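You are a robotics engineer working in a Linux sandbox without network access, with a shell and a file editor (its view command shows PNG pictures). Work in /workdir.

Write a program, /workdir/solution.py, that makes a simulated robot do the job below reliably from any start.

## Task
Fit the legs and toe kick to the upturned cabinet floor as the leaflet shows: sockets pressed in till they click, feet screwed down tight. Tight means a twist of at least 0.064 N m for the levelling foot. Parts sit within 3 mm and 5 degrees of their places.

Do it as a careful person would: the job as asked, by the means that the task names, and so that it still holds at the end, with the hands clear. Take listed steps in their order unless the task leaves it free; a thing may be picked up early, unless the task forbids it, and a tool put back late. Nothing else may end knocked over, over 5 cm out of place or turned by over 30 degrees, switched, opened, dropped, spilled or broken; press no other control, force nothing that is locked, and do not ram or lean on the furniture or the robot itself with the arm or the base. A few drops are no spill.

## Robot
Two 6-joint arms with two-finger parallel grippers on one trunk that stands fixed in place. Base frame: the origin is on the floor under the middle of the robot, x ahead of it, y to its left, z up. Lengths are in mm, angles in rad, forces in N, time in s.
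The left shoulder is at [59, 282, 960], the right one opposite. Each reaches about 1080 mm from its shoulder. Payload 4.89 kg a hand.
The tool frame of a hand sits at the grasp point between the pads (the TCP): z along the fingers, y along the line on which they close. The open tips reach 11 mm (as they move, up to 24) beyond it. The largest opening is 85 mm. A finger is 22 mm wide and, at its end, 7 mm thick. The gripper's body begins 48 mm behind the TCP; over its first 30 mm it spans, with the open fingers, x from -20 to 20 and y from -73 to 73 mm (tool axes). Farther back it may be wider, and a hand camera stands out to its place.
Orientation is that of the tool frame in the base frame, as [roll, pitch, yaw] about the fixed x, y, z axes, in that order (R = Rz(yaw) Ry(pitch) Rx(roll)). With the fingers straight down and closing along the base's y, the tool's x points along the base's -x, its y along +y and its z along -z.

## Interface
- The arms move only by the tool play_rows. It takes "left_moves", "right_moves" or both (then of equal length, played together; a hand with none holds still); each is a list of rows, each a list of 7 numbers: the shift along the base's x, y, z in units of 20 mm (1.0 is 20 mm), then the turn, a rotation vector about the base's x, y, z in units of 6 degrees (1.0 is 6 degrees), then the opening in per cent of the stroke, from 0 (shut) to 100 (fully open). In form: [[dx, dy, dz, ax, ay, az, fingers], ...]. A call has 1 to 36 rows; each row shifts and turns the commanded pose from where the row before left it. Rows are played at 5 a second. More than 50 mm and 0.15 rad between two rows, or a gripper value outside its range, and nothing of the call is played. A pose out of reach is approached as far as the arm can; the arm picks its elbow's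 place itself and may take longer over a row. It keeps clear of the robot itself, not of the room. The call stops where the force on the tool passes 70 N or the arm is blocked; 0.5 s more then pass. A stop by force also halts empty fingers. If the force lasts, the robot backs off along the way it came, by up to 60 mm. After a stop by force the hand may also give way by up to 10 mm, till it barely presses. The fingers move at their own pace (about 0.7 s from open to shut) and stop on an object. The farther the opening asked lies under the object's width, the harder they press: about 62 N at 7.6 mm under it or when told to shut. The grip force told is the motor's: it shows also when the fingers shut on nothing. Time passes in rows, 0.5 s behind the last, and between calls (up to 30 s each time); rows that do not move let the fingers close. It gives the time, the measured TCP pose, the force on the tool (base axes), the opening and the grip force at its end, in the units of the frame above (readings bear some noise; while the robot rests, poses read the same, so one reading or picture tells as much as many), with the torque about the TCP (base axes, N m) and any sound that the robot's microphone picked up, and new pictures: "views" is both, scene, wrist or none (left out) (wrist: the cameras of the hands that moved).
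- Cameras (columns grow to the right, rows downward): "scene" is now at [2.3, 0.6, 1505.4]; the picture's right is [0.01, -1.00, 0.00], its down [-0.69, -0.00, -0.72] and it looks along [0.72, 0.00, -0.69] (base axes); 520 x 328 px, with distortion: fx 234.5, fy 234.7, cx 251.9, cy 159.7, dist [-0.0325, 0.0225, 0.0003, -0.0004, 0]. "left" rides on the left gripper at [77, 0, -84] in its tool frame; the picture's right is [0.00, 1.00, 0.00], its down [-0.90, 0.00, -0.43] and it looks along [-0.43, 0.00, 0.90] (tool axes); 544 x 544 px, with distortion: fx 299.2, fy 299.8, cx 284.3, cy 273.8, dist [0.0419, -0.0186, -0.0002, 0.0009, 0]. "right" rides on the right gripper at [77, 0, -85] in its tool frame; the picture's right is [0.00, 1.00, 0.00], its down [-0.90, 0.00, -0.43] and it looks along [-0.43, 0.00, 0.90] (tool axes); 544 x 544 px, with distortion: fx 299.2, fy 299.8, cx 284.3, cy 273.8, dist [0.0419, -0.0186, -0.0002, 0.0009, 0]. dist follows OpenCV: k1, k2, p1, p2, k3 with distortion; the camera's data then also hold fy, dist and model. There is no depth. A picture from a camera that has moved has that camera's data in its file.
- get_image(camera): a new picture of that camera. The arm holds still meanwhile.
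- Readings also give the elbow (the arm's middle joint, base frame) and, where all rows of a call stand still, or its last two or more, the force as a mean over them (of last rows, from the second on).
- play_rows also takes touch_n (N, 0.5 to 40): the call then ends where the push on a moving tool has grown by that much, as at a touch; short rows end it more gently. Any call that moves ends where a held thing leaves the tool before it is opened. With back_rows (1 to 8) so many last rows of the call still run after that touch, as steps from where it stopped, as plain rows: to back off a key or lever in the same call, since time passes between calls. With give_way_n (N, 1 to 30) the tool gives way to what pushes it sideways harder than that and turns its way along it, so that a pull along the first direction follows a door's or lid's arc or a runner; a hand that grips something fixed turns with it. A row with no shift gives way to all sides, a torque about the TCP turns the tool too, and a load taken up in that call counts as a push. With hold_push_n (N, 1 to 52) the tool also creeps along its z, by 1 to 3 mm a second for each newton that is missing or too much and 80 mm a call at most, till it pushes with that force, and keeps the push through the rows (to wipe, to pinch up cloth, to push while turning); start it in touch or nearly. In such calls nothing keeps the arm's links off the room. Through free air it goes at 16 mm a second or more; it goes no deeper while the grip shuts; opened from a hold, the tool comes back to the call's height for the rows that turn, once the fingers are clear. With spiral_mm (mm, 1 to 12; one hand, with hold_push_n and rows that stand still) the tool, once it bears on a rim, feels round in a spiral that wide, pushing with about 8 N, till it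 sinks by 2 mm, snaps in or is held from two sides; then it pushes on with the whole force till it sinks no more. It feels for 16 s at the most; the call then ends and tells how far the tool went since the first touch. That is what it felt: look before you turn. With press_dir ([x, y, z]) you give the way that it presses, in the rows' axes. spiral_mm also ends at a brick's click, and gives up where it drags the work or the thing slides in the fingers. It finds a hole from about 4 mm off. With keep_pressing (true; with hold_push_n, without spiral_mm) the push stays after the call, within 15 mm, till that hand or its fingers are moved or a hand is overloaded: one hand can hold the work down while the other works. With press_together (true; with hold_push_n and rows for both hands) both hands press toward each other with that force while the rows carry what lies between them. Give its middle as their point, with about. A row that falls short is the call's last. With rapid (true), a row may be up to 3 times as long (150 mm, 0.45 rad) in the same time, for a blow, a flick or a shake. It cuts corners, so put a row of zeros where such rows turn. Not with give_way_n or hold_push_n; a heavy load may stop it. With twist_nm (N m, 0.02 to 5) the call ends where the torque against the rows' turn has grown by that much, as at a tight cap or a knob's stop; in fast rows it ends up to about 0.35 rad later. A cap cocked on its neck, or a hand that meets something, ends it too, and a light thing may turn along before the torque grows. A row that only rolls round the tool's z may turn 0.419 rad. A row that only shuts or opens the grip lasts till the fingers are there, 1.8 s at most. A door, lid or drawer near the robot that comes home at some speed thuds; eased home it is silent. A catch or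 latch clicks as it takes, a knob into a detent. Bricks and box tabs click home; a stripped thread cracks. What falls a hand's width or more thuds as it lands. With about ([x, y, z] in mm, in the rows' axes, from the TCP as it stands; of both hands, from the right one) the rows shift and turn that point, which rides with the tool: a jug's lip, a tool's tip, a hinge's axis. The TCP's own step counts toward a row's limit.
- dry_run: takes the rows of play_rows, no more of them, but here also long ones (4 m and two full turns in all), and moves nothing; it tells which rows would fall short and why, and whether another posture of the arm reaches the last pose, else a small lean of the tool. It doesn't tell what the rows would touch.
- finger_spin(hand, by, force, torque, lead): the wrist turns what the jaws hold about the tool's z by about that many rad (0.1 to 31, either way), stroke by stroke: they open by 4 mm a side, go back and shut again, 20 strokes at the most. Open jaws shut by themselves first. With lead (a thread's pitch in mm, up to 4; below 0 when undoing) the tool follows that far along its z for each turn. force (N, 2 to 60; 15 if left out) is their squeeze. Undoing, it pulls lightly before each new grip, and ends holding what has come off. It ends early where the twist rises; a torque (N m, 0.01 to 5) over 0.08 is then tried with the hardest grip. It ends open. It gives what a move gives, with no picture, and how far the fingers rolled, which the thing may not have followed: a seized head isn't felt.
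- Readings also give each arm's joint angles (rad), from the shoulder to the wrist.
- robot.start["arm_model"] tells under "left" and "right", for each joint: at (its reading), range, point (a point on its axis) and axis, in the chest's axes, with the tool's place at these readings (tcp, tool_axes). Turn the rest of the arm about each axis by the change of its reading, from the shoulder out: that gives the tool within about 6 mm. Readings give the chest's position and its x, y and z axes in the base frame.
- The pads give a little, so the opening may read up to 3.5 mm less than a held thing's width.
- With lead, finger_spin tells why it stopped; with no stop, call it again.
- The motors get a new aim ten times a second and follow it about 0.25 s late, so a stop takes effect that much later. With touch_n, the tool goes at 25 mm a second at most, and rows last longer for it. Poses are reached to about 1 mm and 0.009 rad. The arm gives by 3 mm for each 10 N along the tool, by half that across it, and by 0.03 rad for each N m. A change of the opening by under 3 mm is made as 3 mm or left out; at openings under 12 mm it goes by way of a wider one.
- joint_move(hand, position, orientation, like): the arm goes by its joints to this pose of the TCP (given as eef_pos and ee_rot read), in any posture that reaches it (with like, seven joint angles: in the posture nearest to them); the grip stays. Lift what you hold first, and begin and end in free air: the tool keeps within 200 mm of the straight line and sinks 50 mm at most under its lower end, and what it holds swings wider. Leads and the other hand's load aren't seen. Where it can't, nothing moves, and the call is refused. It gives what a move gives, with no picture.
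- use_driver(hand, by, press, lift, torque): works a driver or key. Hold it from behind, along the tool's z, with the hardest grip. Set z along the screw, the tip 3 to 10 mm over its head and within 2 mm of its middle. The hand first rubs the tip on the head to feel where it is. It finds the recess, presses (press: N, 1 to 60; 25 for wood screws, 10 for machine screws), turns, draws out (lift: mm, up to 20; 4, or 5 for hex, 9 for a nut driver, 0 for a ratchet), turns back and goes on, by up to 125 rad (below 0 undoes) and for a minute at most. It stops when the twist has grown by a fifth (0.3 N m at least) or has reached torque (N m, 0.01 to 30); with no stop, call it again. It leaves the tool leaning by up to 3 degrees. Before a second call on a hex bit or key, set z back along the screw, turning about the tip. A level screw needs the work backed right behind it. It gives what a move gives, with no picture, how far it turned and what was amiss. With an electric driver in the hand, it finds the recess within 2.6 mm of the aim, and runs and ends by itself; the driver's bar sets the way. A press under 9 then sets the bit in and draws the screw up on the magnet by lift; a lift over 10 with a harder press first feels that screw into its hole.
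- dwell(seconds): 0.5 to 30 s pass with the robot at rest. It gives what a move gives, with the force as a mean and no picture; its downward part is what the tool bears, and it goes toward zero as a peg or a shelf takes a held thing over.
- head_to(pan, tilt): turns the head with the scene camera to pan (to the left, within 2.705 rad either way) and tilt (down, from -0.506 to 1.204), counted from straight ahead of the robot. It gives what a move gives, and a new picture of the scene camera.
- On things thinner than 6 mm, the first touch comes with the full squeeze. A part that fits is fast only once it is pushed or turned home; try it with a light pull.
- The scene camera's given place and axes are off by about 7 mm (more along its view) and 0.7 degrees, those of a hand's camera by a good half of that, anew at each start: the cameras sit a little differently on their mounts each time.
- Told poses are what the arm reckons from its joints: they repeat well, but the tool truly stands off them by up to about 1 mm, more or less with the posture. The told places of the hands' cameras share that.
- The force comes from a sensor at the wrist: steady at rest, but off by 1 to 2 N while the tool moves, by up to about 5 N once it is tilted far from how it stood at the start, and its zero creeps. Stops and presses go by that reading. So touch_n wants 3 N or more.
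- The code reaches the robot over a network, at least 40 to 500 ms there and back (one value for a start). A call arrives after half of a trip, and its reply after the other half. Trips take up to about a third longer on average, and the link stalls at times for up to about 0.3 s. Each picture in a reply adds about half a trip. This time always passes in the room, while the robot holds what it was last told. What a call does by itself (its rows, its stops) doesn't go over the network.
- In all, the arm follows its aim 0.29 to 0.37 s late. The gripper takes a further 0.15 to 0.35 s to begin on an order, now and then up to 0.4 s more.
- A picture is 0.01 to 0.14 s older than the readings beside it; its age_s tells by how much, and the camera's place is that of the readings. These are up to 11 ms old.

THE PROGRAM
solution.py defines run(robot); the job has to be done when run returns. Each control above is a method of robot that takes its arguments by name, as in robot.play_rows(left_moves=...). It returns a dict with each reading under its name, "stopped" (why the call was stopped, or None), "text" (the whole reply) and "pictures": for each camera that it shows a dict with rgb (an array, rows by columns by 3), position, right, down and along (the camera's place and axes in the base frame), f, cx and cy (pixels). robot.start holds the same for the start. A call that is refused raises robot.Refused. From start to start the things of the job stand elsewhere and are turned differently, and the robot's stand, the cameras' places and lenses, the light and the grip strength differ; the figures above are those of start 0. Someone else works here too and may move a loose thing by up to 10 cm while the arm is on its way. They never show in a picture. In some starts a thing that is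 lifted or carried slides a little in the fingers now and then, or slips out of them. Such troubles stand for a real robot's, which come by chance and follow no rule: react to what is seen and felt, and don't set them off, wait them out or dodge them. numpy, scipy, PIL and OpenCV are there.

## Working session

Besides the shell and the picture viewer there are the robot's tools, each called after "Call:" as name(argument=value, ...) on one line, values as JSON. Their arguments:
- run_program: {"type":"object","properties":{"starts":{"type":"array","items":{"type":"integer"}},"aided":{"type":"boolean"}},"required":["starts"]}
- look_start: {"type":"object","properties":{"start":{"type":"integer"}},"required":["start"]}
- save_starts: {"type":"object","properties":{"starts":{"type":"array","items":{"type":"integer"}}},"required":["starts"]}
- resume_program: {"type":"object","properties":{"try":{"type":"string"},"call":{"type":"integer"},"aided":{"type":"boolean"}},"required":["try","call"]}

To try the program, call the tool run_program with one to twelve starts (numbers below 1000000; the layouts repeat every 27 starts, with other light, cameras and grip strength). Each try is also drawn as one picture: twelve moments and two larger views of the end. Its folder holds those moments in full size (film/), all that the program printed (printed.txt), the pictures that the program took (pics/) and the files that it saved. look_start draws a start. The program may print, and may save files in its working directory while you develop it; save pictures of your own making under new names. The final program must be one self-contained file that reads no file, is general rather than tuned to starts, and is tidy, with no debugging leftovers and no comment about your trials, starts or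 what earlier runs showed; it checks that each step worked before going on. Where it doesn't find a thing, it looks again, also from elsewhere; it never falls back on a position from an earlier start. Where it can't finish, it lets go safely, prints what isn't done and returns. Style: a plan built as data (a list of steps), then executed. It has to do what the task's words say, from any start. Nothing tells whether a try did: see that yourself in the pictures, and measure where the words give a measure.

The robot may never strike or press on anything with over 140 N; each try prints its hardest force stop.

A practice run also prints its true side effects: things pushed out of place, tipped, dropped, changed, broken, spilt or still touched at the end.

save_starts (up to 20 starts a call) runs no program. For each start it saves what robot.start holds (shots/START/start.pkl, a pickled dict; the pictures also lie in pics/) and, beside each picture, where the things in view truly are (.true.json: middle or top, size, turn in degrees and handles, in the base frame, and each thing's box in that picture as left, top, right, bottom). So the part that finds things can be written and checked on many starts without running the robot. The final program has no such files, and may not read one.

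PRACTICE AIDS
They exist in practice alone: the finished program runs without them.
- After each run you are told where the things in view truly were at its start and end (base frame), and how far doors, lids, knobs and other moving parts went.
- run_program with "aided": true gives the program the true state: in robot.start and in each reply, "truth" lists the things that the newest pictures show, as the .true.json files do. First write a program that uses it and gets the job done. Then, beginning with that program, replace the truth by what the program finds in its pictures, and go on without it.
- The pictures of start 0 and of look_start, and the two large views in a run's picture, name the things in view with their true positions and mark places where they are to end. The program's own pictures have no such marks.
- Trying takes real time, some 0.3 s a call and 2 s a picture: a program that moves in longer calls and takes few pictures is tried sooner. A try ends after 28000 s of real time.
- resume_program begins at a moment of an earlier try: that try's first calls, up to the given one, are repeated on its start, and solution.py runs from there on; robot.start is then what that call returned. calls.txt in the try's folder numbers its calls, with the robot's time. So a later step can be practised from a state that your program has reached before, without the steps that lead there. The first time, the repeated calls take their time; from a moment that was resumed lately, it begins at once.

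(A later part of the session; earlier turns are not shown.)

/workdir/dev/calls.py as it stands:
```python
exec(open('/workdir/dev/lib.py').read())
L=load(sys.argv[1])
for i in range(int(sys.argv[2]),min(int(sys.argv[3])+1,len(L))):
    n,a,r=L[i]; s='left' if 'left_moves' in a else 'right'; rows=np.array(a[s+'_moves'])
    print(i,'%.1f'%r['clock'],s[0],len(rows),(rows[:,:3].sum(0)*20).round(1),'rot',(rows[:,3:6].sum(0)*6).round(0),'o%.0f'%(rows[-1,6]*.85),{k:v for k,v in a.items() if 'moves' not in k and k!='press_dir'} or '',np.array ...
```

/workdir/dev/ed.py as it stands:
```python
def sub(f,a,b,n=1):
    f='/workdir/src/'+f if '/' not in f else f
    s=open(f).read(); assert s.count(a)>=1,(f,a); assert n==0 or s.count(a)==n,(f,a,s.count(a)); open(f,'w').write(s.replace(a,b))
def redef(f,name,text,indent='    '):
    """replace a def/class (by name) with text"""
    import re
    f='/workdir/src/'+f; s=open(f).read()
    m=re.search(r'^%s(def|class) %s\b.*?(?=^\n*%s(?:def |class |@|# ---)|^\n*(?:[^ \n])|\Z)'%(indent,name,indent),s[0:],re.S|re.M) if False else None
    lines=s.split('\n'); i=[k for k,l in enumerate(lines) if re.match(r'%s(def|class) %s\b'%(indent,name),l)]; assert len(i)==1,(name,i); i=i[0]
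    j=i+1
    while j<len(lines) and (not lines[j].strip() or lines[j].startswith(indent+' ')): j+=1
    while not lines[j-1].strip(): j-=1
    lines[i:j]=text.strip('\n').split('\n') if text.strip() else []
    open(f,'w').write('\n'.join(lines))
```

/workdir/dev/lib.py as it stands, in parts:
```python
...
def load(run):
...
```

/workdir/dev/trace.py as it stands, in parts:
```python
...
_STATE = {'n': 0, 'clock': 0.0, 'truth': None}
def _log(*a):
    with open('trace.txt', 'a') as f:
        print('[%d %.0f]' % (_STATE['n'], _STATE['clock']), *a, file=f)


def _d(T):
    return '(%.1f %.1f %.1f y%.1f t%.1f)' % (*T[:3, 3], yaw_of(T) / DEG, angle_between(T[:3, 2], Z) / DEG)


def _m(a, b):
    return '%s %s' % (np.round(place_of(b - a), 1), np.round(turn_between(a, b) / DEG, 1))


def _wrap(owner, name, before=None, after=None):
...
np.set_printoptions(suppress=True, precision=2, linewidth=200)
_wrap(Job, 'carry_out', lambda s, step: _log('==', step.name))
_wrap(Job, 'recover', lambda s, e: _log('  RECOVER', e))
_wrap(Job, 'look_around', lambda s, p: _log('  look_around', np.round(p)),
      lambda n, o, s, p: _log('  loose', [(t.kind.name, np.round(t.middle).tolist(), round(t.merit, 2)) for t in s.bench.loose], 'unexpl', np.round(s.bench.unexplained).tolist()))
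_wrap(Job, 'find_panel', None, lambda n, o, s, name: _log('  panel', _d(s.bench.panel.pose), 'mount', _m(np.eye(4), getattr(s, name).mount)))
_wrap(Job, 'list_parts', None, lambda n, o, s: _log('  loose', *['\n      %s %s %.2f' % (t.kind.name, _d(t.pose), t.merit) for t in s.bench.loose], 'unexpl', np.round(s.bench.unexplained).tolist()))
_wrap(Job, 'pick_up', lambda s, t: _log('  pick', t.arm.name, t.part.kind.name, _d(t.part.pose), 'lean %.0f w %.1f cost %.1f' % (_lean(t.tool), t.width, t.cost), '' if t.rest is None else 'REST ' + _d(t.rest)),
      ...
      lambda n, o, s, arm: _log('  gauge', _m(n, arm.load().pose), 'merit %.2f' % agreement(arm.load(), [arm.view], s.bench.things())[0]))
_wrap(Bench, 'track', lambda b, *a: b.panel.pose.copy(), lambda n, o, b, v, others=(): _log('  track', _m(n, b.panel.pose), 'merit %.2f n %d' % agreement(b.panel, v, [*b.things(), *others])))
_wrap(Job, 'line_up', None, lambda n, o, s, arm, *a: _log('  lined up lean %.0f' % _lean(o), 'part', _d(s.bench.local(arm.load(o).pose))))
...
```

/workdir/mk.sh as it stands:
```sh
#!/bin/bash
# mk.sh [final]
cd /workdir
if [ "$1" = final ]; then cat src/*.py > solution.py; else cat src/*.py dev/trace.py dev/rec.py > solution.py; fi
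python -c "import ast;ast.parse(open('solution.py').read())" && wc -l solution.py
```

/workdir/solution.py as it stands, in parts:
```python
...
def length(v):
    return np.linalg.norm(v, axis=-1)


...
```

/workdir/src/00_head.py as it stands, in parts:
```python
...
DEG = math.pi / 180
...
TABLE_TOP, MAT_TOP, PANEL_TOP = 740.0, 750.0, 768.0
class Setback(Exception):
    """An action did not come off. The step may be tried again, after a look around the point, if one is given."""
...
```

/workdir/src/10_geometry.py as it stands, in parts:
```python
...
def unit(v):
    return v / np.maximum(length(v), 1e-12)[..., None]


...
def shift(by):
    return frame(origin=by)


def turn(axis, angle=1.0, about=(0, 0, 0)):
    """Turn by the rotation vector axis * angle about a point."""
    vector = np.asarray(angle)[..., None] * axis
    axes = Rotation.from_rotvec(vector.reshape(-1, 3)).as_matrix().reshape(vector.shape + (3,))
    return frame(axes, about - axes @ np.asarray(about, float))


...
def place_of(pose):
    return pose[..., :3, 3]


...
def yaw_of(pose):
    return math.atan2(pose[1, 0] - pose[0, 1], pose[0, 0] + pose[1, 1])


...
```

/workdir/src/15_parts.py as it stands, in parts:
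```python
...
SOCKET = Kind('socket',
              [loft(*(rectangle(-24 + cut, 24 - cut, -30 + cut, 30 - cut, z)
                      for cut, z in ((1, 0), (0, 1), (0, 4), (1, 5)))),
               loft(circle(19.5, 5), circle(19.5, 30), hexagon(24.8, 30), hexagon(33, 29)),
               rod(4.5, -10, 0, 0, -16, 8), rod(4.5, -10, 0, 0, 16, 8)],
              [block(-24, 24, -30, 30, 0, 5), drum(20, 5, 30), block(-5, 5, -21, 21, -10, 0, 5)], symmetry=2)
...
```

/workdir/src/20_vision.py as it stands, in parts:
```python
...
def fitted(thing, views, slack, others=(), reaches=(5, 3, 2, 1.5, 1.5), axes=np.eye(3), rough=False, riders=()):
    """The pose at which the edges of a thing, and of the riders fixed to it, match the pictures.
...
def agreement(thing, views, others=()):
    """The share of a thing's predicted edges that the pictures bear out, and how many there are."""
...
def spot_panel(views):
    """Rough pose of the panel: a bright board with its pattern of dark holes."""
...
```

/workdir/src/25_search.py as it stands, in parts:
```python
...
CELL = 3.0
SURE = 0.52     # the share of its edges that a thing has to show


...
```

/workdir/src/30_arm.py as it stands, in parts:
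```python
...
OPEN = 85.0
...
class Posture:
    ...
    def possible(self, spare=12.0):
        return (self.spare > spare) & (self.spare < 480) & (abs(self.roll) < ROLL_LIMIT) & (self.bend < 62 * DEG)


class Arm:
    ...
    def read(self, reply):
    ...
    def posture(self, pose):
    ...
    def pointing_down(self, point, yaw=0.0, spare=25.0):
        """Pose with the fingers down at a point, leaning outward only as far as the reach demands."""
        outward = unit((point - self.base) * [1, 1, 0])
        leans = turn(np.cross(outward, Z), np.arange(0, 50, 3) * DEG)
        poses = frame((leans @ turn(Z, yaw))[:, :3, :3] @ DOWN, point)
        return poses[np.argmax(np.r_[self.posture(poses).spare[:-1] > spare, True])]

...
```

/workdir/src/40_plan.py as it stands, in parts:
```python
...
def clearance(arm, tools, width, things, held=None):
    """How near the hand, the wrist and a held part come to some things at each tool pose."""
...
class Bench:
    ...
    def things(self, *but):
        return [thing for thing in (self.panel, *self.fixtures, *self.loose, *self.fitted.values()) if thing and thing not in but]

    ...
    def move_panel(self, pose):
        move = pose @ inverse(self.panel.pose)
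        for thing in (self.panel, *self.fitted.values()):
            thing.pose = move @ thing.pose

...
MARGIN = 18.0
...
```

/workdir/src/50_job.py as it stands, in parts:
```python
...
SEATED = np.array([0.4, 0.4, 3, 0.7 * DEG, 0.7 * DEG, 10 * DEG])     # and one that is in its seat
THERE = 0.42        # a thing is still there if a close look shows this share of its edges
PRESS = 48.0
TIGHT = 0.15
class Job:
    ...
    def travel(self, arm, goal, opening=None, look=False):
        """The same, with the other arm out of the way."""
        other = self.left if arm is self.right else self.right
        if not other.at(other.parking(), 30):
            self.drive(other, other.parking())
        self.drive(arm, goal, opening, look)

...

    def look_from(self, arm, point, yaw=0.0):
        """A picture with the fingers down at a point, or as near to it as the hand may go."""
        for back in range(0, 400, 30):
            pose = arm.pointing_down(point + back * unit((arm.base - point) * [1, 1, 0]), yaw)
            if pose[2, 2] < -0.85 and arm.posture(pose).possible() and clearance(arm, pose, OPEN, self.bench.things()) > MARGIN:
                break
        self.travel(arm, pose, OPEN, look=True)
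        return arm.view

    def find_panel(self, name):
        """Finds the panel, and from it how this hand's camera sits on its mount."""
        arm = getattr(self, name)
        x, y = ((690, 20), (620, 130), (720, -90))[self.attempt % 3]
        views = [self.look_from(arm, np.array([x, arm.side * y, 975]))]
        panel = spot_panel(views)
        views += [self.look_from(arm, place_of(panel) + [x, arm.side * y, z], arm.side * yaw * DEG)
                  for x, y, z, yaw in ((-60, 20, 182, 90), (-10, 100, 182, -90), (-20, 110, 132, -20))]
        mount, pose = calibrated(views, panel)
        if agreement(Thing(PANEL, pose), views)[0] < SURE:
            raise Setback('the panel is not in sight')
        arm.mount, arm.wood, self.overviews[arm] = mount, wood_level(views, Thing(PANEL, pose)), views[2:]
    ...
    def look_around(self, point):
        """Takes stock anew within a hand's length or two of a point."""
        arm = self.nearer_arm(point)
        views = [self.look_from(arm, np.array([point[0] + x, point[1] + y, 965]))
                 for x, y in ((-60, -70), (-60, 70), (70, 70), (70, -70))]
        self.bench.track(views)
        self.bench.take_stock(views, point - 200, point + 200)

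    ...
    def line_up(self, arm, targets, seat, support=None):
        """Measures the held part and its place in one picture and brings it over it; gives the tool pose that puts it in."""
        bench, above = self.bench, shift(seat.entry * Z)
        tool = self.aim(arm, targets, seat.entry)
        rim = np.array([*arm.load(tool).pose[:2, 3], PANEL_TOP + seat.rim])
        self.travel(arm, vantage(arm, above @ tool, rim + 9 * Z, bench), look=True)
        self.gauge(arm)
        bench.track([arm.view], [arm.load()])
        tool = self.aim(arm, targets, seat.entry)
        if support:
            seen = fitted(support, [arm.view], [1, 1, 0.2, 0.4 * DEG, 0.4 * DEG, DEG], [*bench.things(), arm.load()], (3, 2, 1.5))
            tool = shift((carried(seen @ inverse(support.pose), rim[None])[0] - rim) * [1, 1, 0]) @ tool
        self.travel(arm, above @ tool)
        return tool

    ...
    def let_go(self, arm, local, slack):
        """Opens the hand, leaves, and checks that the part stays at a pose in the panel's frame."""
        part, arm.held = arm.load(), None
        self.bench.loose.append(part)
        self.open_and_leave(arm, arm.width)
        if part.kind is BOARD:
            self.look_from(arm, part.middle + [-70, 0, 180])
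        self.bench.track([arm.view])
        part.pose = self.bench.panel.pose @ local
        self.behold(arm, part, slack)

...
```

```bash
cd /workdir; python - <<'EOF'
exec(open('/workdir/dev/ed.py').read())
redef('40_plan.py','track','''
    def track(self, views, held=()):
        """Follows the panel, which is loose on its mat, and what is fitted to it; tells whether the pictures agree."""
        self.move_panel(shift([*self.panel.pose[:2, 3], PANEL_TOP]) @ turn(Z, yaw_of(self.panel.pose)))
        sockets, others = [thing for thing in self.fitted.values() if thing.kind is SOCKET], [*self.things(), *held]
        self.move_panel(fitted(self.panel, views, [4, 4, 0.5, 0.1 * DEG, 0.1 * DEG, 2 * DEG], others,
                               (10, 7, 4, 2.5, 1.5), riders=sockets))
        merit, edges = agreement(self.panel, views, others)
        return merit > THERE or edges < 25
''')
sub('25_search.py','''SURE = 0.52     # the share of its edges that a thing has to show
''','''SURE = 0.52     # the share of its edges that a thing has to show to be recognised
THERE = 0.42    # and to count as still being there
''')
f='50_job.py'
sub(f,'''THERE = 0.42        # a thing is still there if a close look shows this share of its edges
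''','')
redef(f,'look_from','''
    def look_from(self, arm, point, yaw=0.0):
        """A picture with the fingers down at a point, or as near to it as the hand may go."""
        for back in range(0, 400, 30):
            pose = arm.pointing_down(point + back * unit((arm.base - point) * [1, 1, 0]), yaw)
            if (pose[2, 2] < -0.85 and arm.posture(pose).possible()
                    and clearance(arm, pose, OPEN, self.bench.things(), arm.held) > MARGIN):
                break
        self.travel(arm, pose, None if arm.held else OPEN, look=True)
        return arm.view

    def follow_panel(self, arm, views=None):
        """Keeps track of the panel in the arm's newest pictures, and finds it anew if it has gone too far for that."""
        bench = self.bench
        if not bench.track(views or [arm.view], [arm.load()] if arm.held else []):
            views = [self.look_from(arm, place_of(bench.panel.pose) + [-110, y, 240]) for y in (90, -90)]
            bench.move_panel(spot_panel(views))
            bench.track(views)
            raise Setback('the panel has moved', bench.panel.middle)
''')
sub(f,"self.bench.track(views)\n        self.bench.take_stock","self.follow_panel(arm, views)\n        self.bench.take_stock")
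sub(f,"bench.track([arm.view], [arm.load()])","self.follow_panel(arm)")
sub(f,"self.bench.track([arm.view])","self.follow_panel(arm)",0)
sub(f,"bench.track([arm.view])","self.follow_panel(arm)",0)
s=open('dev/trace.py').read()
s=s.replace("_wrap(Job, 'recover', lambda s, e: _log('  RECOVER', e))","""

def _recovering(s, e):
    _log('  RECOVER', e)
    _STATE['setbacks'] = _STATE.get('setbacks', 0) + 1
    if _STATE['setbacks'] > 7:
        raise _Abort


class _Abort(Exception):
    pass


_wrap(Job, 'recover', _recovering)
_run0 = run


def run(robot):
    try:
        _run0(robot)
    except _Abort:
        print('aborted')

""").replace("lambda n, o, b, v, others=()","lambda n, o, b, v, others=()")
s+='''
_print = print


def print(*a, **k):
    if 'file' in k or not (str(a[0]).startswith('Not done') and _STATE.setdefault('told', a[0]) != a[0]):
        _print(*a, **k)
'''
open('dev/trace.py','w').write(s)
EOF
grep -n "track\|follow_panel" src/50_job.py; ./mk.sh
cat > dev/replay.py <<'EOF'
# replay a recorded run through the current src (checks for python errors as long as the calls match)
import sys,os,tempfile
exec(open('/workdir/dev/lib.py').read())
L=load(sys.argv[1]); os.chdir(tempfile.mkdtemp())
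exec(open('/workdir/dev/trace.py').read())
class End(BaseException): pass
class Rob:
    class Refused(Exception): pass
    start=L[0][2]; i=0
    def play_rows(s,**a):
        s.i+=1
        if s.i>=len(L) or s.i>int(sys.argv[2]): raise End
        _STATE['n']=s.i; _STATE['clock']=L[s.i][2]['clock']
        k=[k for k in a if 'moves' in k][0]; b=L[s.i][1]
        if set(a)!=set(b) or abs(np.sum(a[k],0)-np.sum(b[k],0))[:3].max()>0.3: _log('DIVERGED',{x:y for x,y in a.items() if x!=k},np.sum(a[k],0),{x:y for x,y in b.items() if 'moves' not in x}); raise End
        return L[s.i][2]
try: run(Rob())
except End: pass
print(open('trace.txt').read())
EOF
python dev/replay.py 011_start0 40 | cut -c1-200
```

```text
88:    def follow_panel(self, arm, views=None):
89:        """Keeps track of the panel in the arm's newest pictures, and finds it anew if it has gone too far for that."""
91:        if not bench.track(views or [arm.view], [arm.load()] if arm.held else []):
94:            bench.track(views)
128:        self.follow_panel(arm, views)
246:        self.follow_panel(arm)
267:        self.follow_panel(arm)
380:        self.follow_panel(arm)
392:            self.follow_panel(arm)
1680 solution.py
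[0 0] == find the panel with the right camera
[5 23] == look over the right side
[11 38] == find the panel with the left camera
[16 61] == look over the left side
[22 77] == list the parts
[22 77] == press in the rear right socket
[22 77]   pick right socket (709.6 204.0 760.2 y-0.0 t0.4) lean 10 w 36.0 cost 1.7 
[24 116]   behold socket [-0.5  1.  -0.1] [ 0.4 -0.1 -0.1] merit 0.65 local (-114.9 225.9 -7.9 y-0.1 t0.0)
[28 125] DIVERGED {} [  0.     0.     0.7    0.     0.     0.   158.82] {}
```

```bash
cd /workdir; python - <<'EOF'
s=open('dev/trace.py').read()
import re
s=s.replace("_wrap(Job, 'carry_out', lambda s, step: _log('==', step.name))","""

def _stepped(n, o, s, step):
    if step.name.startswith('find'):
        _log('  panel', _d(s.bench.panel.pose), 'mount', _m(np.eye(4), getattr(s, step.arguments[0]).mount))
    if step.name.startswith('list'):
        _log('  loose', *['\\n      %s %s %.2f' % (t.kind.name, _d(t.pose), t.merit) for t in s.bench.loose], 'unexpl', np.round(s.bench.unexplained).tolist())


_wrap(Job, 'carry_out', lambda s, step: _log('==', step.name), _stepped)""")
s='\n'.join(l for l in s.split('\n') if not l.startswith("_wrap(Job, 'find_panel'") and not l.startswith("_wrap(Job, 'list_parts'"))
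s=s.replace("[(t.kind.name, np.round(t.middle).tolist(), round(t.merit, 2)) for t in s.bench.loose]","*['%s %s %.2f;' % (t.kind.name, _d(t.pose), t.merit) for t in s.bench.loose if length(t.middle - p) < 200]")
open('dev/trace.py','w').write(s)
EOF
./mk.sh
```

```text
1687 solution.py
```

Call:
run_program(starts=[0,7,5,2,8,14], aided=true)

```text
start 0: the program ran to its end; ended at 1081 s after 337 calls; force stops 0; side effects: none; picture: runs/012_start0/film.png
truly, at the start (base frame, mm): toe kick board middle [825.0, 381.0, 801.0], turned 180.0 degrees; cabinet leg middle [851.0, -424.0, 793.0], turned 47.0 degrees; cabinet leg middle [880.0, -340.0, 793.0], turned -90.0 degrees; cabinet leg middle [787.0, -392.0, 793.0], turned -100.0 degrees; cabinet leg middle [993.0, -330.0, 793.0], turned 96.0 degrees; toe kick clip middle [905.0, 221.0, 766.0], turned -52.0 degrees; toe kick clip middle [923.0, 300.0, 766.0], turned -90.0 degrees; leg socket middle [710.0, 205.0, 770.0], turned -90.0 degrees; levelling foot middle [658.0, -243.0, 768.0], turned 33.0 degrees; leg socket middle [710.0, 300.0, 770.0], turned -90.0 degrees; levelling foot middle [668.0, -401.0, 768.0], turned -179.0 degrees; leg socket middle [800.0, 205.0, 770.0], turned -90.0 degrees; levelling foot middle [807.0, -273.0, 768.0], turned -12.0 degrees; leg socket middle [789.0, 317.0, 770.0], turned -157.0 degrees; levelling foot middle [988.0, -419.0, 768.0], turned 2.0 degrees; cabinet floor panel middle [825.0, -20.0, 759.0], turned -90.0 degrees
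truly, at the end (base frame, mm): toe kick board middle [766.0, -18.0, 820.0], turned -92.0 degrees; cabinet leg middle [918.0, -128.0, 821.0], turned 25.0 degrees; cabinet leg middle [810.0, 85.0, 821.0], turned -95.0 degrees; cabinet leg middle [925.0, 81.0, 821.0], turned -91.0 degrees; cabinet leg middle [803.0, -125.0, 821.0], turned 86.0 degrees; toe kick clip middle [796.0, -125.0, 815.0], turned -92.0 degrees; toe kick clip middle [803.0, 85.0, 815.0], turned -92.0 degrees; leg socket middle [918.0, -128.0, 778.0], turned -92.0 degrees; levelling foot middle [925.0, 81.0, 866.0], turned 42.0 degrees; levelling foot middle [810.0, 85.0, 866.0], turned 172.0 degrees; leg socket middle [925.0, 81.0, 778.0], turned -92.0 degrees; levelling foot middle [918.0, -128.0, 866.0], turned 3.0 degrees; leg socket middle [803.0, -125.0, 778.0], turned 88.0 degrees; levelling foot middle [803.0, -125.0, 866.0], turned 8.0 degrees; cabinet face frame middle [432.0, 892.0, 834.0], turned -177.0 degrees; cabinet hinge middle [732.0, 792.0, 835.0], turned 179.0 degrees

start 7: the program ran to its end; ended at 876 s after 284 calls; force stops 0; side effects: none; picture: runs/012_start7/film.png
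truly, at the start (base frame, mm): toe kick board middle [775.0, 331.0, 801.0], turned 180.0 degrees; cabinet leg middle [641.0, -318.0, 793.0], turned -177.0 degrees; cabinet leg middle [792.0, -361.0, 793.0], turned -15.0 degrees; cabinet leg middle [942.0, -325.0, 793.0], turned 111.0 degrees; cabinet leg middle [900.0, -454.0, 793.0], turned -23.0 degrees; toe kick clip middle [876.0, 137.0, 766.0], turned 101.0 degrees; toe kick clip middle [946.0, 265.0, 766.0], turned -46.0 degrees; leg socket middle [675.0, 168.0, 770.0], turned 33.0 degrees; levelling foot middle [819.0, -449.0, 768.0], turned -176.0 degrees; leg socket middle [660.0, 250.0, 770.0], turned -90.0 degrees; levelling foot middle [716.0, -402.0, 768.0], turned 64.0 degrees; leg socket middle [770.0, 162.0, 770.0], turned -135.0 degrees; levelling foot middle [756.0, -268.0, 768.0], turned 32.0 degrees; leg socket middle [750.0, 250.0, 770.0], turned -90.0 degrees; levelling foot middle [728.0, -485.0, 768.0], turned 27.0 degrees; cabinet floor panel middle [775.0, -70.0, 759.0], turned -90.0 degrees
truly, at the end (base frame, mm): toe kick board middle [775.0, 331.0, 801.0], turned 180.0 degrees; cabinet leg middle [872.0, 35.0, 821.0], turned -151.0 degrees; cabinet leg middle [873.0, -175.0, 821.0], turned -30.0 degrees; cabinet leg middle [758.0, -176.0, 821.0], turned 89.0 degrees; cabinet leg middle [757.0, 34.0, 821.0], turned -32.0 degrees; toe kick clip middle [750.0, 34.0, 815.0], turned -90.0 degrees; toe kick clip middle [751.0, -176.0, 815.0], turned -90.0 degrees; leg socket middle [873.0, -175.0, 778.0], turned 90.0 degrees; levelling foot middle [758.0, -176.0, 866.0], turned -169.0 degrees; leg socket middle [758.0, -176.0, 778.0], turned -90.0 degrees; levelling foot middle [873.0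, -175.0, 866.0], turned 60.0 degrees; leg socket middle [872.0, 35.0, 778.0], turned -90.0 degrees; levelling foot middle [757.0, 34.0, 866.0], turned 38.0 degrees; leg socket middle [757.0, 34.0, 778.0], turned -90.0 degrees; levelling foot middle [872.0, 35.0, 875.0], turned 88.0 degrees; cabinet floor panel middle [778.0, -70.0, 759.0], turned -90.0 degrees
aborted

start 5: the program ran to its end; ended at 800 s after 256 calls; force stops 0; side effects: none; picture: runs/012_start5/film.png
truly, at the start (base frame, mm): toe kick board middle [825.0, 331.0, 801.0], turned 180.0 degrees; cabinet leg middle [1090.0, -432.0, 756.0], turned -94.0 degrees; cabinet leg middle [886.0, -429.0, 793.0], turned -36.0 degrees; cabinet leg middle [944.0, -263.0, 792.0], turned -10.0 degrees; cabinet leg middle [740.0, -390.0, 793.0], turned 179.0 degrees; toe kick clip middle [957.0, 148.0, 766.0], turned -136.0 degrees; toe kick clip middle [943.0, 278.0, 766.0], turned -95.0 degrees; leg socket middle [710.0, 155.0, 770.0], turned -90.0 degrees; levelling foot middle [670.0, -303.0, 768.0], turned 93.0 degrees; leg socket middle [727.0, 246.0, 770.0], turned -171.0 degrees; levelling foot middle [684.0, -459.0, 768.0], turned -143.0 degrees; leg socket middle [800.0, 155.0, 770.0], turned -90.0 degrees; levelling foot middle [820.0, -463.0, 768.0], turned 92.0 degrees; leg socket middle [815.0, 240.0, 770.0], turned 44.0 degrees; levelling foot middle [818.0, -302.0, 768.0], turned -152.0 degrees
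truly, at the end (base frame, mm): toe kick board middle [825.0, 331.0, 801.0], turned 180.0 degrees; cabinet leg middle [806.0, -175.0, 821.0], turned -32.0 degrees; cabinet leg middle [921.0, -175.0, 821.0], turned -31.0 degrees; cabinet leg middle [804.0, 34.0, 821.0], turned -30.0 degrees; cabinet leg middle [919.0, 35.0, 821.0], turned -150.0 degrees; toe kick clip middle [799.0, -176.0, 815.0], turned -90.0 degrees; toe kick clip middle [798.0, 34.0, 815.0], turned -88.0 degrees; leg socket middle [921.0, -175.0, 778.0], turned -90.0 degrees; levelling foot middle [919.0, 35.0, 875.0], turned 131.0 degrees; leg socket middle [806.0, -176.0, 778.0], turned 90.0 degrees; levelling foot middle [921.0, -175.0, 875.0], turned -150.0 degrees; leg socket middle [919.0, 35.0, 778.0], turned -90.0 degrees; levelling foot middle [806.0, -175.0, 866.0], turned 88.0 degrees; leg socket middle [804.0, 34.0, 778.0], turned 90.0 degrees; levelling foot middle [804.0, 34.0, 875.0], turned -151.0 degrees; cabinet floor panel middle [825.0, -71.0, 759.0], turned -90.0 degrees
aborted

start 2: the program ran to its end; ended at 956 s after 327 calls; force stops 0; side effects: none; picture: runs/012_start2/film.png
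truly, at the start (base frame, mm): toe kick board middle [775.0, 381.0, 801.0], turned 180.0 degrees; cabinet leg middle [845.0, -207.0, 792.0], turned 5.0 degrees; cabinet leg middle [830.0, -340.0, 793.0], turned -90.0 degrees; cabinet leg middle [997.0, -297.0, 756.0], turned -100.0 degrees; cabinet leg middle [905.0, -381.0, 793.0], turned 52.0 degrees; toe kick clip middle [846.0, 215.0, 766.0], turned -111.0 degrees; toe kick clip middle [877.0, 282.0, 766.0], turned 80.0 degrees; leg socket middle [660.0, 205.0, 770.0], turned -90.0 degrees; levelling foot middle [640.0, -214.0, 768.0], turned -166.0 degrees; leg socket middle [616.0, 296.0, 770.0], turned 3.0 degrees; levelling foot middle [605.0, -385.0, 768.0], turned 111.0 degrees; leg socket middle [974.0, 292.0, 760.0], turned 120.0 degrees; levelling foot middle [777.0, -221.0, 768.0], turned -59.0 degrees; leg socket middle [728.0, 316.0, 770.0], turned -4.0 degrees; levelling foot middle [766.0, -369.0, 768.0], turned 5.0 degrees; cabinet floor panel middle [775.0, -20.0, 759.0], turned -90.0 degrees
truly, at the end (base frame, mm): toe kick board middle [713.0, -13.0, 820.0], turned -91.0 degrees; cabinet leg middle [870.0, 88.0, 821.0], turned 26.0 degrees; cabinet leg middle [866.0, -122.0, 821.0], turned -95.0 degrees; cabinet leg middle [751.0, -120.0, 821.0], turned -154.0 degrees; cabinet leg middle [755.0, 90.0, 821.0], turned 85.0 degrees; toe kick clip middle [744.0, -119.0, 815.0], turned -91.0 degrees; toe kick clip middle [748.0, 90.0, 815.0], turned -91.0 degrees; leg socket middle [866.0, -122.0, 778.0], turned -91.0 degrees; levelling foot middle [870.0, 88.0, 866.0], turned -166.0 degrees; leg socket middle [870.0, 88.0, 778.0], turned -91.0 degrees; levelling foot middle [866.0, -122.0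, 866.0], turned 102.0 degrees; levelling foot middle [751.0, -120.0, 866.0], turned -63.0 degrees; levelling foot middle [755.0, 90.0, 866.0], turned 0.0 degrees; cabinet face frame middle [382.0, 892.0, 834.0], turned -177.0 degrees; cabinet hinge middle [682.0, 792.0, 835.0], turned 179.0 degrees; cabinet hinge carton middle [720.0, 830.0, 832.0], turned 180.0 degrees

start 8: the program ran to its end; ended at 937 s after 295 calls; force stops 0; side effects: none; picture: runs/012_start8/film.png
truly, at the start (base frame, mm): toe kick board middle [775.0, 331.0, 801.0], turned 180.0 degrees; cabinet leg middle [834.0, -264.0, 792.0], turned 159.0 degrees; cabinet leg middle [830.0, -390.0, 793.0], turned -90.0 degrees; cabinet leg middle [921.0, -465.0, 793.0], turned 124.0 degrees; cabinet leg middle [818.0, -483.0, 793.0], turned 71.0 degrees; toe kick clip middle [859.0, 144.0, 766.0], turned -60.0 degrees; toe kick clip middle [957.0, 227.0, 765.0], turned 43.0 degrees; leg socket middle [660.0, 155.0, 770.0], turned -90.0 degrees; levelling foot middle [644.0, -375.0, 768.0], turned -117.0 degrees; leg socket middle [660.0, 250.0, 770.0], turned -90.0 degrees; levelling foot middle [631.0, -475.0, 768.0], turned 59.0 degrees; leg socket middle [750.0, 155.0, 770.0], turned -90.0 degrees; levelling foot middle [968.0, -349.0, 763.0], turned -139.0 degrees; leg socket middle [750.0, 250.0, 770.0], turned -90.0 degrees; levelling foot middle [727.0, -434.0, 768.0], turned 153.0 degrees
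truly, at the end (base frame, mm): toe kick board middle [776.0, 331.0, 801.0], turned 180.0 degrees; cabinet leg middle [764.0, 39.0, 821.0], turned 147.0 degrees; cabinet leg middle [874.0, -173.0, 821.0], turned -93.0 degrees; cabinet leg middle [759.0, -171.0, 821.0], turned 146.0 degrees; cabinet leg middle [879.0, 36.0, 821.0], turned 89.0 degrees; toe kick clip middle [752.0, -170.0, 815.0], turned -92.0 degrees; toe kick clip middle [757.0, 40.0, 815.0], turned -91.0 degrees; leg socket middle [874.0, -173.0, 778.0], turned -91.0 degrees; levelling foot middle [874.0, -173.0, 866.0], turned -125.0 degrees; leg socket middle [759.0, -171.0, 778.0], turned -91.0 degrees; levelling foot middle [879.0, 36.0, 875.0], turned 131.0 degrees; leg socket middle [879.0, 36.0, 778.0], turned -91.0 degrees; levelling foot middle [759.0, -170.0, 866.0], turned -150.0 degrees; leg socket middle [764.0, 39.0, 778.0], turned -91.0 degrees; levelling foot middle [764.0, 39.0, 866.0], turned 155.0 degrees; cabinet floor panel middle [781.0, -66.0, 759.0], turned -91.0 degrees
aborted

start 14: the program ran to its end; ended at 853 s after 291 calls; force stops 0; side effects: none; picture: runs/012_start14/film.png
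truly, at the start (base frame, mm): toe kick board middle [775.0, 431.0, 801.0], turned 180.0 degrees; cabinet leg middle [836.0, -380.0, 793.0], turned 55.0 degrees; cabinet leg middle [830.0, -290.0, 793.0], turned -90.0 degrees; cabinet leg middle [841.0, -164.0, 792.0], turned 27.0 degrees; cabinet leg middle [779.0, -232.0, 793.0], turned 21.0 degrees; toe kick clip middle [917.0, 225.0, 766.0], turned 57.0 degrees; toe kick clip middle [912.0, 329.0, 766.0], turned -21.0 degrees; leg socket middle [660.0, 255.0, 770.0], turned -90.0 degrees; levelling foot middle [631.0, -202.0, 768.0], turned 1.0 degrees; leg socket middle [660.0, 350.0, 770.0], turned -90.0 degrees; levelling foot middle [711.0, -250.0, 768.0], turned 149.0 degrees; leg socket middle [587.0, 184.0, 760.0], turned 90.0 degrees; levelling foot middle [686.0, -362.0, 768.0], turned -160.0 degrees; leg socket middle [759.0, 367.0, 770.0], turned -87.0 degrees; levelling foot middle [965.0, -338.0, 764.0], turned 171.0 degrees; cabinet floor panel middle [775.0, 30.0, 759.0], turned -90.0 degrees
truly, at the end (base frame, mm): toe kick board middle [775.0, 431.0, 801.0], turned 180.0 degrees; cabinet leg middle [874.0, -76.0, 821.0], turned 89.0 degrees; cabinet leg middle [760.0, 134.0, 821.0], turned -91.0 degrees; cabinet leg middle [759.0, -76.0, 821.0], turned 27.0 degrees; cabinet leg middle [875.0, 133.0, 821.0], turned 30.0 degrees; toe kick clip middle [753.0, 134.0, 815.0], turned -90.0 degrees; toe kick clip middle [753.0, -76.0, 815.0], turned -90.0 degrees; leg socket middle [874.0, -76.0, 778.0], turned -90.0 degrees; levelling foot middle [875.0, 133.0, 875.0], turned 6.0 degrees; leg socket middle [875.0, 133.0, 778.0], turned -90.0 degrees; levelling foot middle [760.0, 134.0,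 875.0], turned 149.0 degrees; leg socket middle [760.0, 134.0, 778.0], turned 90.0 degrees; levelling foot middle [874.0, -76.0, 866.0], turned -160.0 degrees; leg socket middle [759.0, -76.0, 778.0], turned -90.0 degrees; levelling foot middle [759.0, -76.0, 866.0], turned 167.0 degrees; cabinet leg leaflet middle [1066.0, -18.0, 873.0], turned -90.0 degrees
aborted
```

```bash
cd /workdir; for s in 0 2 5 7 8 14; do echo "--- $s"; grep -n "!!\|insert False" runs/012_start$s/trace.txt | cut -c1-150; done; sed -n '/== screw down the front right/,/== screw down the front left/p' runs/012_start7/trace.txt | cut -c1-170 | head -70
```

```text
--- 0
--- 2
34:[36 149]   insert False [2.7 2.3 8.1] [ 0.  -0.2 -0.1]
204:[206 585]   !! behold Setback a foot is not where it was 
--- 5
27:[27 127]   !! pick_up Setback the fingers met something on their way to a socket 
90:[104 342]   !! line_up Setback the leg cannot be set down as it is held 
256:[256 799]   !! carry_out _Abort  Traceback (most recent call last):
--- 7
54:[61 209]   !! pick_up Setback the fingers met something on their way to a socket 
278:[284 875]   !! carry_out _Abort  Traceback (most recent call last):
--- 8
73:[83 267]   insert False [3.1 2.2 9. ] [-0.2 -0.2  0. ]
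89:[100 310]   !! line_up Setback the leg cannot be set down as it is held 
287:[295 937]   !! carry_out _Abort  Traceback (most recent call last):
--- 14
83:[95 278]   !! pick_up Setback the socket is held fast 
92:[108 308]   !! pick_up Setback the socket is held fast 
200:[215 617]   !! pick_up Setback the fingers did not close on the foot 
263:[287 842]   !! behold Setback a foot is not where it was 
276:[291 853]   !! carry_out _Abort  Traceback (most recent call last):
[214 649] == screw down the front right foot
[214 649]   strokes right lean 0 span 5.6
[215 658]   behold foot [ 0.8 -0.3 -0.1] [ 0.  -0.  -0.4] merit 0.72 local (-19.2 -105.3 88.9 y-0.4 t0.0)
[219 668]     play 14 {'twist_nm': 0.09} z 897.3 F [-0.5 -0.3  3.6] Tz 0.02 w 49.7  
[221 678]     play 14 {'twist_nm': 0.09} z 893.2 F [-0.7 -0.3 -0.5] Tz 0.02 w 49.7  
[223 687]     play 14 {'twist_nm': 0.09} z 892.2 F [-0.5  0.2  1.9] Tz 0.02 w 49.1  
[224 689]     play 6 {'twist_nm': 0.09} z 891.9 F [-0.5  1.4  4.9] Tz 0.01 w 49.1  
[226 704]     play 43 {'twist_nm': 0.09} z 890.1 F [-0.5  1.  -1. ] Tz 0.02 w 49.1 stopped in row 27 (right hand): the torque grew by the amoun 
[227 706]     play 1 {'twist_nm': 0.3} z 889.9 F [-1.   1.3 -0.8] Tz 0.06 w 49.1  
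[228 707]     play 1 {'twist_nm': 0.3} z 889.8 F [-2.7  0.4 -0.1] Tz 0.08 w 49.1  
[229 709]     play 1 {'twist_nm': 0.3} z 889.7 F [-4.4  2.2 -0.3] Tz 0.09 w 49.1  
[230 711]     play 1 {'twist_nm': 0.3} z 889.7 F [-1.9  1.2 -1.8] Tz 0.08 w 49.1  
[231 712]     play 1 {'twist_nm': 0.3} z 889.8 F [-3.8  1.1 -2.1] Tz 0.10 w 49.1  
[232 714]     play 1 {'twist_nm': 0.3} z 889.8 F [-3.3  2.6 -0.5] Tz 0.12 w 49.1  
[233 716]     play 1 {'twist_nm': 0.3} z 889.9 F [-1.8  3.1 -2.3] Tz 0.12 w 49.1  
[234 717]     play 1 {'twist_nm': 0.3} z 889.9 F [-0.1  0.9 -0.7] Tz 0.12 w 49.1  
[235 719]     play 43 {'twist_nm': 0.09} z 889.9 F [ 0.9  0.3 -0.1] Tz 0.09 w 49.1 stopped in row 3 (right hand): the torque grew by the amount 
[236 721]     play 1 {'twist_nm': 0.3} z 889.8 F [ 1.9 -0.1 -0.1] Tz 0.31 w 49.1  
[238 725]   track [ 0.8 -1.   0.2] [-0.1 -0.   0.2] merit 0.90 n 201
[238 725]   behold foot [-0.5  0.5 -2. ] [0.1 0.  1.9] merit 0.69 local (-19.7 -104.8 77.9 y1.5 t0.1)
[238 725] == screw down the rear right foot
[238 725]   strokes right lean 0 span 5.6
[239 731]   behold foot [ 1.4  0.1 -0.1] [ 0.1 -0.  -1.7] merit 0.67 local (96.4 -104.9 88.9 y-1.7 t0.1)
[243 742]     play 14 {'twist_nm': 0.09} z 897.6 F [-0.6  2.2  3.8] Tz 0.02 w 49.7  
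[245 753]     play 14 {'twist_nm': 0.09} z 893.6 F [ 1.9 -0.3 -0.1] Tz 0.01 w 49.7  
[247 762]     play 14 {'twist_nm': 0.09} z 892.3 F [-2.4  0.9  4.1] Tz 0.01 w 49.1  
[248 764]     play 6 {'twist_nm': 0.09} z 892.2 F [-2.7  1.7  4.3] Tz 0.01 w 49.1  
[250 780]     play 43 {'twist_nm': 0.09} z 890.8 F [-0.2 -0.6 -1.2] Tz 0.00 w 49.1 stopped in row 27 (right hand): the torque grew by the amoun 
[251 782]     play 1 {'twist_nm': 0.3} z 889.7 F [-3.1  2.   0.4] Tz 0.07 w 49.1  
[252 784]     play 1 {'twist_nm': 0.3} z 889.7 F [-4.6  2.4 -0.5] Tz 0.11 w 49.1  
[253 786]     play 1 {'twist_nm': 0.3} z 889.7 F [-5.1  2.9  0.5] Tz 0.10 w 49.1  
[254 787]     play 1 {'twist_nm': 0.3} z 889.6 F [-3.9  4.3 -0.4] Tz 0.13 w 49.1  
[255 789]     play 1 {'twist_nm': 0.3} z 889.9 F [-3.3  2.5 -2.8] Tz 0.09 w 49.1  
[256 790]     play 1 {'twist_nm': 0.3} z 890.1 F [-2.6  2.1 -3.2] Tz 0.12 w 49.1  
[257 793]     play 1 {'twist_nm': 0.3} z 890.7 F [-2.3  0.  -3.2] Tz 0.33 w 49.1  
[259 796]   track [ 4.  -2.3 -0.2] [ 0.1 -0.   0.5] merit 0.85 n 114
[259 796]   behold foot [-0.6  0.5 -2.6] [-0.1  0.  -1.2] merit 0.63 local (95.8 -104.5 77.3 y-2.9 t0.0)
[259 796] == screw down the front left foot
```

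```bash
cd /workdir; for s in 5 7 8 14; do echo "--- $s"; tail -32 runs/012_start$s/trace.txt | grep -v "^ *File\|^    [a-z~^]\|^Trace\|^$" | cut -c1-150 | head -22; done
```

```text
--- 5
[251 789]     play 1 {'twist_nm': 0.3} z 889.6 F [-3.9  2.9 -2.2] Tz 0.09 w 49.6  
[252 791]     play 1 {'twist_nm': 0.3} z 889.7 F [-2.   3.1 -1.5] Tz 0.08 w 49.6  
[253 793]     play 1 {'twist_nm': 0.3} z 889.7 F [-2.8  2.7 -1.4] Tz 0.08 w 49.6  
[254 795]     play 1 {'twist_nm': 0.3} z 889.8 F [-1.7  4.6 -2. ] Tz 0.20 w 49.6  
[256 799]   track [ 0.7 -0.3  0.1] [-0.1  0.   0.1] merit 0.91 n 192
[256 799]   behold foot [-0.8  1.1 -1.4] [ 0.1 -0.   0.3] merit 0.73 local (-19.8 -104.3 78.5 y-0.7 t0.1)
[256 799] == screw down the rear right foot
[256 799]   strokes right lean 5 span 2.7
[256 799]   RECOVER the right hand has no clear way
[256 799]   strokes right lean 5 span 2.7
[256 799]   RECOVER the right hand has no clear way
[256 799]   strokes right lean 5 span 2.7
[256 799]   RECOVER the right hand has no clear way
[256 799]   strokes right lean 5 span 2.7
[256 799]   RECOVER the right hand has no clear way
[256 799]   strokes right lean 5 span 2.7
[256 799]   RECOVER the right hand has no clear way
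[256 799]   strokes right lean 5 span 2.7
[256 799]   RECOVER the right hand has no clear way
[256 799]   !! carry_out _Abort  Traceback (most recent call last):
           ~~~~~~^^^^^^^^^
<run_path>._Abort
--- 7
[281 869]     play 43 {'twist_nm': 0.09} z 889.5 F [-0.8 -0.6  0. ] Tz 0.08 w 48.9 stopped in row 2 (left hand): the torque grew by the amount  
[282 872]     play 1 {'twist_nm': 0.3} z 889.5 F [-1.  -0.1  0.1] Tz 0.28 w 48.9  
[284 875]   track [-0.5  5.   0.1] [0.  0.1 0.2] merit 0.89 n 94
[284 875]   behold foot [ 0.7 -2.  -3.5] [-0.  -0.1  1.3] merit 0.61 local (-18.3 105.4 76.4 y4.3 t0.1)
[284 875] == screw down the rear left foot
[284 875]   strokes left lean 5 span 2.5
[284 875]   RECOVER the left hand has no clear way
[284 875]   strokes left lean 5 span 2.5
[284 875]   RECOVER the left hand has no clear way
[284 875]   strokes left lean 5 span 2.5
[284 875]   RECOVER the left hand has no clear way
[284 875]   strokes left lean 5 span 2.5
[284 875]   RECOVER the left hand has no clear way
[284 875]   strokes left lean 5 span 2.5
[284 875]   RECOVER the left hand has no clear way
[284 875]   strokes left lean 5 span 2.5
[284 875]   RECOVER the left hand has no clear way
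[284 875]   strokes left lean 5 span 2.5
[284 875]   RECOVER the left hand has no clear way
[284 875]   !! carry_out _Abort  Traceback (most recent call last):
           ~~~~~~^^^^^^^^^
<run_path>._Abort
--- 8
[292 931]     play 1 {'twist_nm': 0.3} z 889.9 F [-0.4  2.5  0.1] Tz 0.10 w 49.7  
[293 933]     play 1 {'twist_nm': 0.3} z 890.3 F [ 0.   2.9 -0.4] Tz 0.24 w 49.7  
[295 937]   track [ 2.2 -1.7  0. ] [ 0.1  0.  -0.3] merit 0.89 n 100
[295 937]   behold foot [-0.3  0.4 -2.6] [-0.1 -0.  -0.7] merit 0.59 local (-18.4 105.3 77.3 y1.2 t0.1)
[295 937] == screw down the rear left foot
[295 937]   strokes left lean 10 span 2.4
[295 937]   RECOVER the left hand has no clear way
[295 937]   strokes left lean 10 span 2.4
[295 937]   RECOVER the left hand has no clear way
[295 937]   strokes left lean 10 span 2.4
[295 937]   RECOVER the left hand has no clear way
[295 937]   strokes left lean 10 span 2.4
[295 937]   RECOVER the left hand has no clear way
[295 937]   strokes left lean 10 span 2.4
[295 937]   RECOVER the left hand has no clear way
[295 937]   strokes left lean 10 span 2.4
[295 937]   RECOVER the left hand has no clear way
[295 937]   strokes left lean 10 span 2.4
[295 937]   RECOVER the left hand has no clear way
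[295 937]   !! carry_out _Abort  Traceback (most recent call last):
           ~~~~~~^^^^^^^^^
<run_path>._Abort
--- 14
[281 832]     play 1 {'twist_nm': 0.3} z 890.0 F [-4.6  1.9 -0.7] Tz 0.12 w 49.1  
[282 834]     play 1 {'twist_nm': 0.3} z 890.1 F [-4.3  2.6 -1.8] Tz 0.13 w 49.1  
[283 835]     play 1 {'twist_nm': 0.3} z 890.2 F [-4.2  2.4 -1.3] Tz 0.11 w 49.1  
[284 836]     play 43 {'twist_nm': 0.09} z 890.1 F [-0.5 -1.3 -0.4] Tz 0.11 w 49.1 stopped in row 3 (right hand): the torque grew by the amount 
[285 838]     play 1 {'twist_nm': 0.3} z 890.0 F [-1.3 -1.6 -0.7] Tz 0.32 w 49.1  
[287 842]   track [4.4 2.6 0.1] [0.1 0.  0.1] merit 0.80 n 112
[287 842]   !! behold Setback a foot is not where it was 
[287 842]   RECOVER a foot is not where it was
[287 842]   look_around [877. -75. 866.]
[291 853]   track [-0.2 -0.4  0. ] [ 0.  -0.1  0.2] merit 0.80 n 306
[291 853]   loose unexpl [[591.0, 188.0, 779.0]]
[291 853]   strokes right lean 0 span 5.6
[291 853]   RECOVER the right hand has no clear way
[291 853]   strokes right lean 0 span 5.6
[291 853]   RECOVER the right hand has no clear way
[291 853]   strokes right lean 0 span 5.6
[291 853]   RECOVER the right hand has no clear way
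[291 853]   strokes right lean 0 span 5.6
[291 853]   RECOVER the right hand has no clear way
[291 853]   !! carry_out _Abort  Traceback (most recent call last):
           ~~~~~~^^^^^^^^^
<run_path>._Abort
```

```bash
cd /workdir; sed -n '/== straighten the front right/,$p' runs/012_start0/trace.txt | cut -c1-170; sed -n '/== straighten the front right/,$p' runs/012_start2/trace.txt | cut -c1-170
```

```text
[319 1022] == straighten the front right clip
[321 1031]   track [-1.   1.2  0.2] [-0.1 -0.   0.1] merit 0.91 n 116
[321 1031]   behold clip [ 1.3 -0.   0.3] [ 0.1 -0.   0.8] merit 0.80 local (-18.7 -105.0 30.3 y0.8 t0.1)
[321 1031] == straighten the front left clip
[323 1040]   track [ 0.4 -1.5  0.1] [ 0.2 -0.  -0.1] merit 0.90 n 126
[323 1040]   behold clip [ 0.4 -0.5  0.3] [-0.1 -0.   0.3] merit 0.89 local (-19.6 104.5 30.3 y0.4 t0.1)
[323 1040] == slide the toe kick down on the tongues
[323 1040]   pick left toe kick (824.5 383.7 750.3 y-90.0 t0.1) lean 0 w 15.6 cost 1.1 
[324 1044]   behold toe kick [0.6 0.  0.2] [ 0.1 -0.  -0. ] merit 0.84 local (-13.8 404.8 -18.0 y-88.2 t0.1)
[325 1046]   behold toe kick [-0.6 -0.2  0.4] [0.  0.  0.1] merit 0.63 local (-14.3 404.5 -17.6 y-88.1 t0.1)
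[330 1056]   lifted w 16.0
[331 1061]   gauge [ 0.4 -0.5  0.3] [-0.3 -0.  -0. ] merit 0.85
[331 1061]   track [ 0.   0.  -0.3] [-0.1  0.  -0.2] merit 0.73 n 27
[332 1062]   lined up lean 0 part (-64.0 0.0 0.0 y0.0 t0.0)
[333 1069]   lower short 2.0 F [ 0.2 -0.1  1.4] stopped in row 31 (l 
[333 1069]   insert True [0.9 0.1 2. ] [0.2 0.  0.1]
[336 1077]   track [-0.3 -0.1  0.2] [ 0.  -0.1  0.1] merit 0.91 n 164
[336 1077]   behold toe kick [0.1 0.4 0.5] [0.  0.1 0.1] merit 0.92 local (-63.9 0.4 0.5 y0.1 t0.1)
[336 1077]   accepted
[308 899] == straighten the front right clip
[310 907]   track [-1.4 -1.  -0. ] [-0.1  0.  -0.1] merit 0.85 n 112
[310 907]   behold clip [ 1.3 -0.   0.2] [ 0.  -0.   0.8] merit 0.75 local (-18.7 -105.0 30.2 y0.8 t0.0)
[310 907] == straighten the front left clip
[312 916]   track [1.  0.9 0.3] [0.1 0.  0.1] merit 0.86 n 138
[312 916]   behold clip [0.5 0.  0.3] [-0.  -0.  -0.7] merit 0.88 local (-19.6 105.1 30.3 y0.0 t0.0)
[312 916] == slide the toe kick down on the tongues
[312 916]   pick left toe kick (775.1 385.5 750.0 y-90.1 t0.2) lean 0 w 15.6 cost 1.0 
[313 919]   behold toe kick [0.6 0.2 0.3] [ 0.2 -0.   0. ] merit 0.75 local (-5.7 400.1 -17.9 y-88.8 t0.0)
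[314 921]   behold toe kick [-0.7 -0.1  0.5] [0. 0. 0.] merit 0.53 local (-6.4 400.0 -17.5 y-88.7 t0.0)
[319 931]   lifted w 16.0
[320 935]   gauge [1.5 0.7 1.1] [-0.1 -0.9 -0.1] merit 0.82
[320 935]   track [-0.   0.1 -0.1] [-0. -0.  0.] merit 0.78 n 32
[321 936]   lined up lean 1 part (-64.0 -0.0 0.0 y0.0 t0.0)
[322 943]   lower short 2.4 F [0.  0.  1.4] stopped in row 30 (l 
[322 943]   insert True [ 0.5 -0.1  2.4] [-0.  -0.2  0.3]
[325 950]   track [-0.5  0.3  0. ] [-0.  -0.1 -0.1] merit 0.88 n 168
[325 950]   behold toe kick [0.2 0.5 0.6] [0.  0.1 0.5] merit 0.93 local (-63.8 0.5 0.6 y0.5 t0.1)
[325 950]   accepted
```

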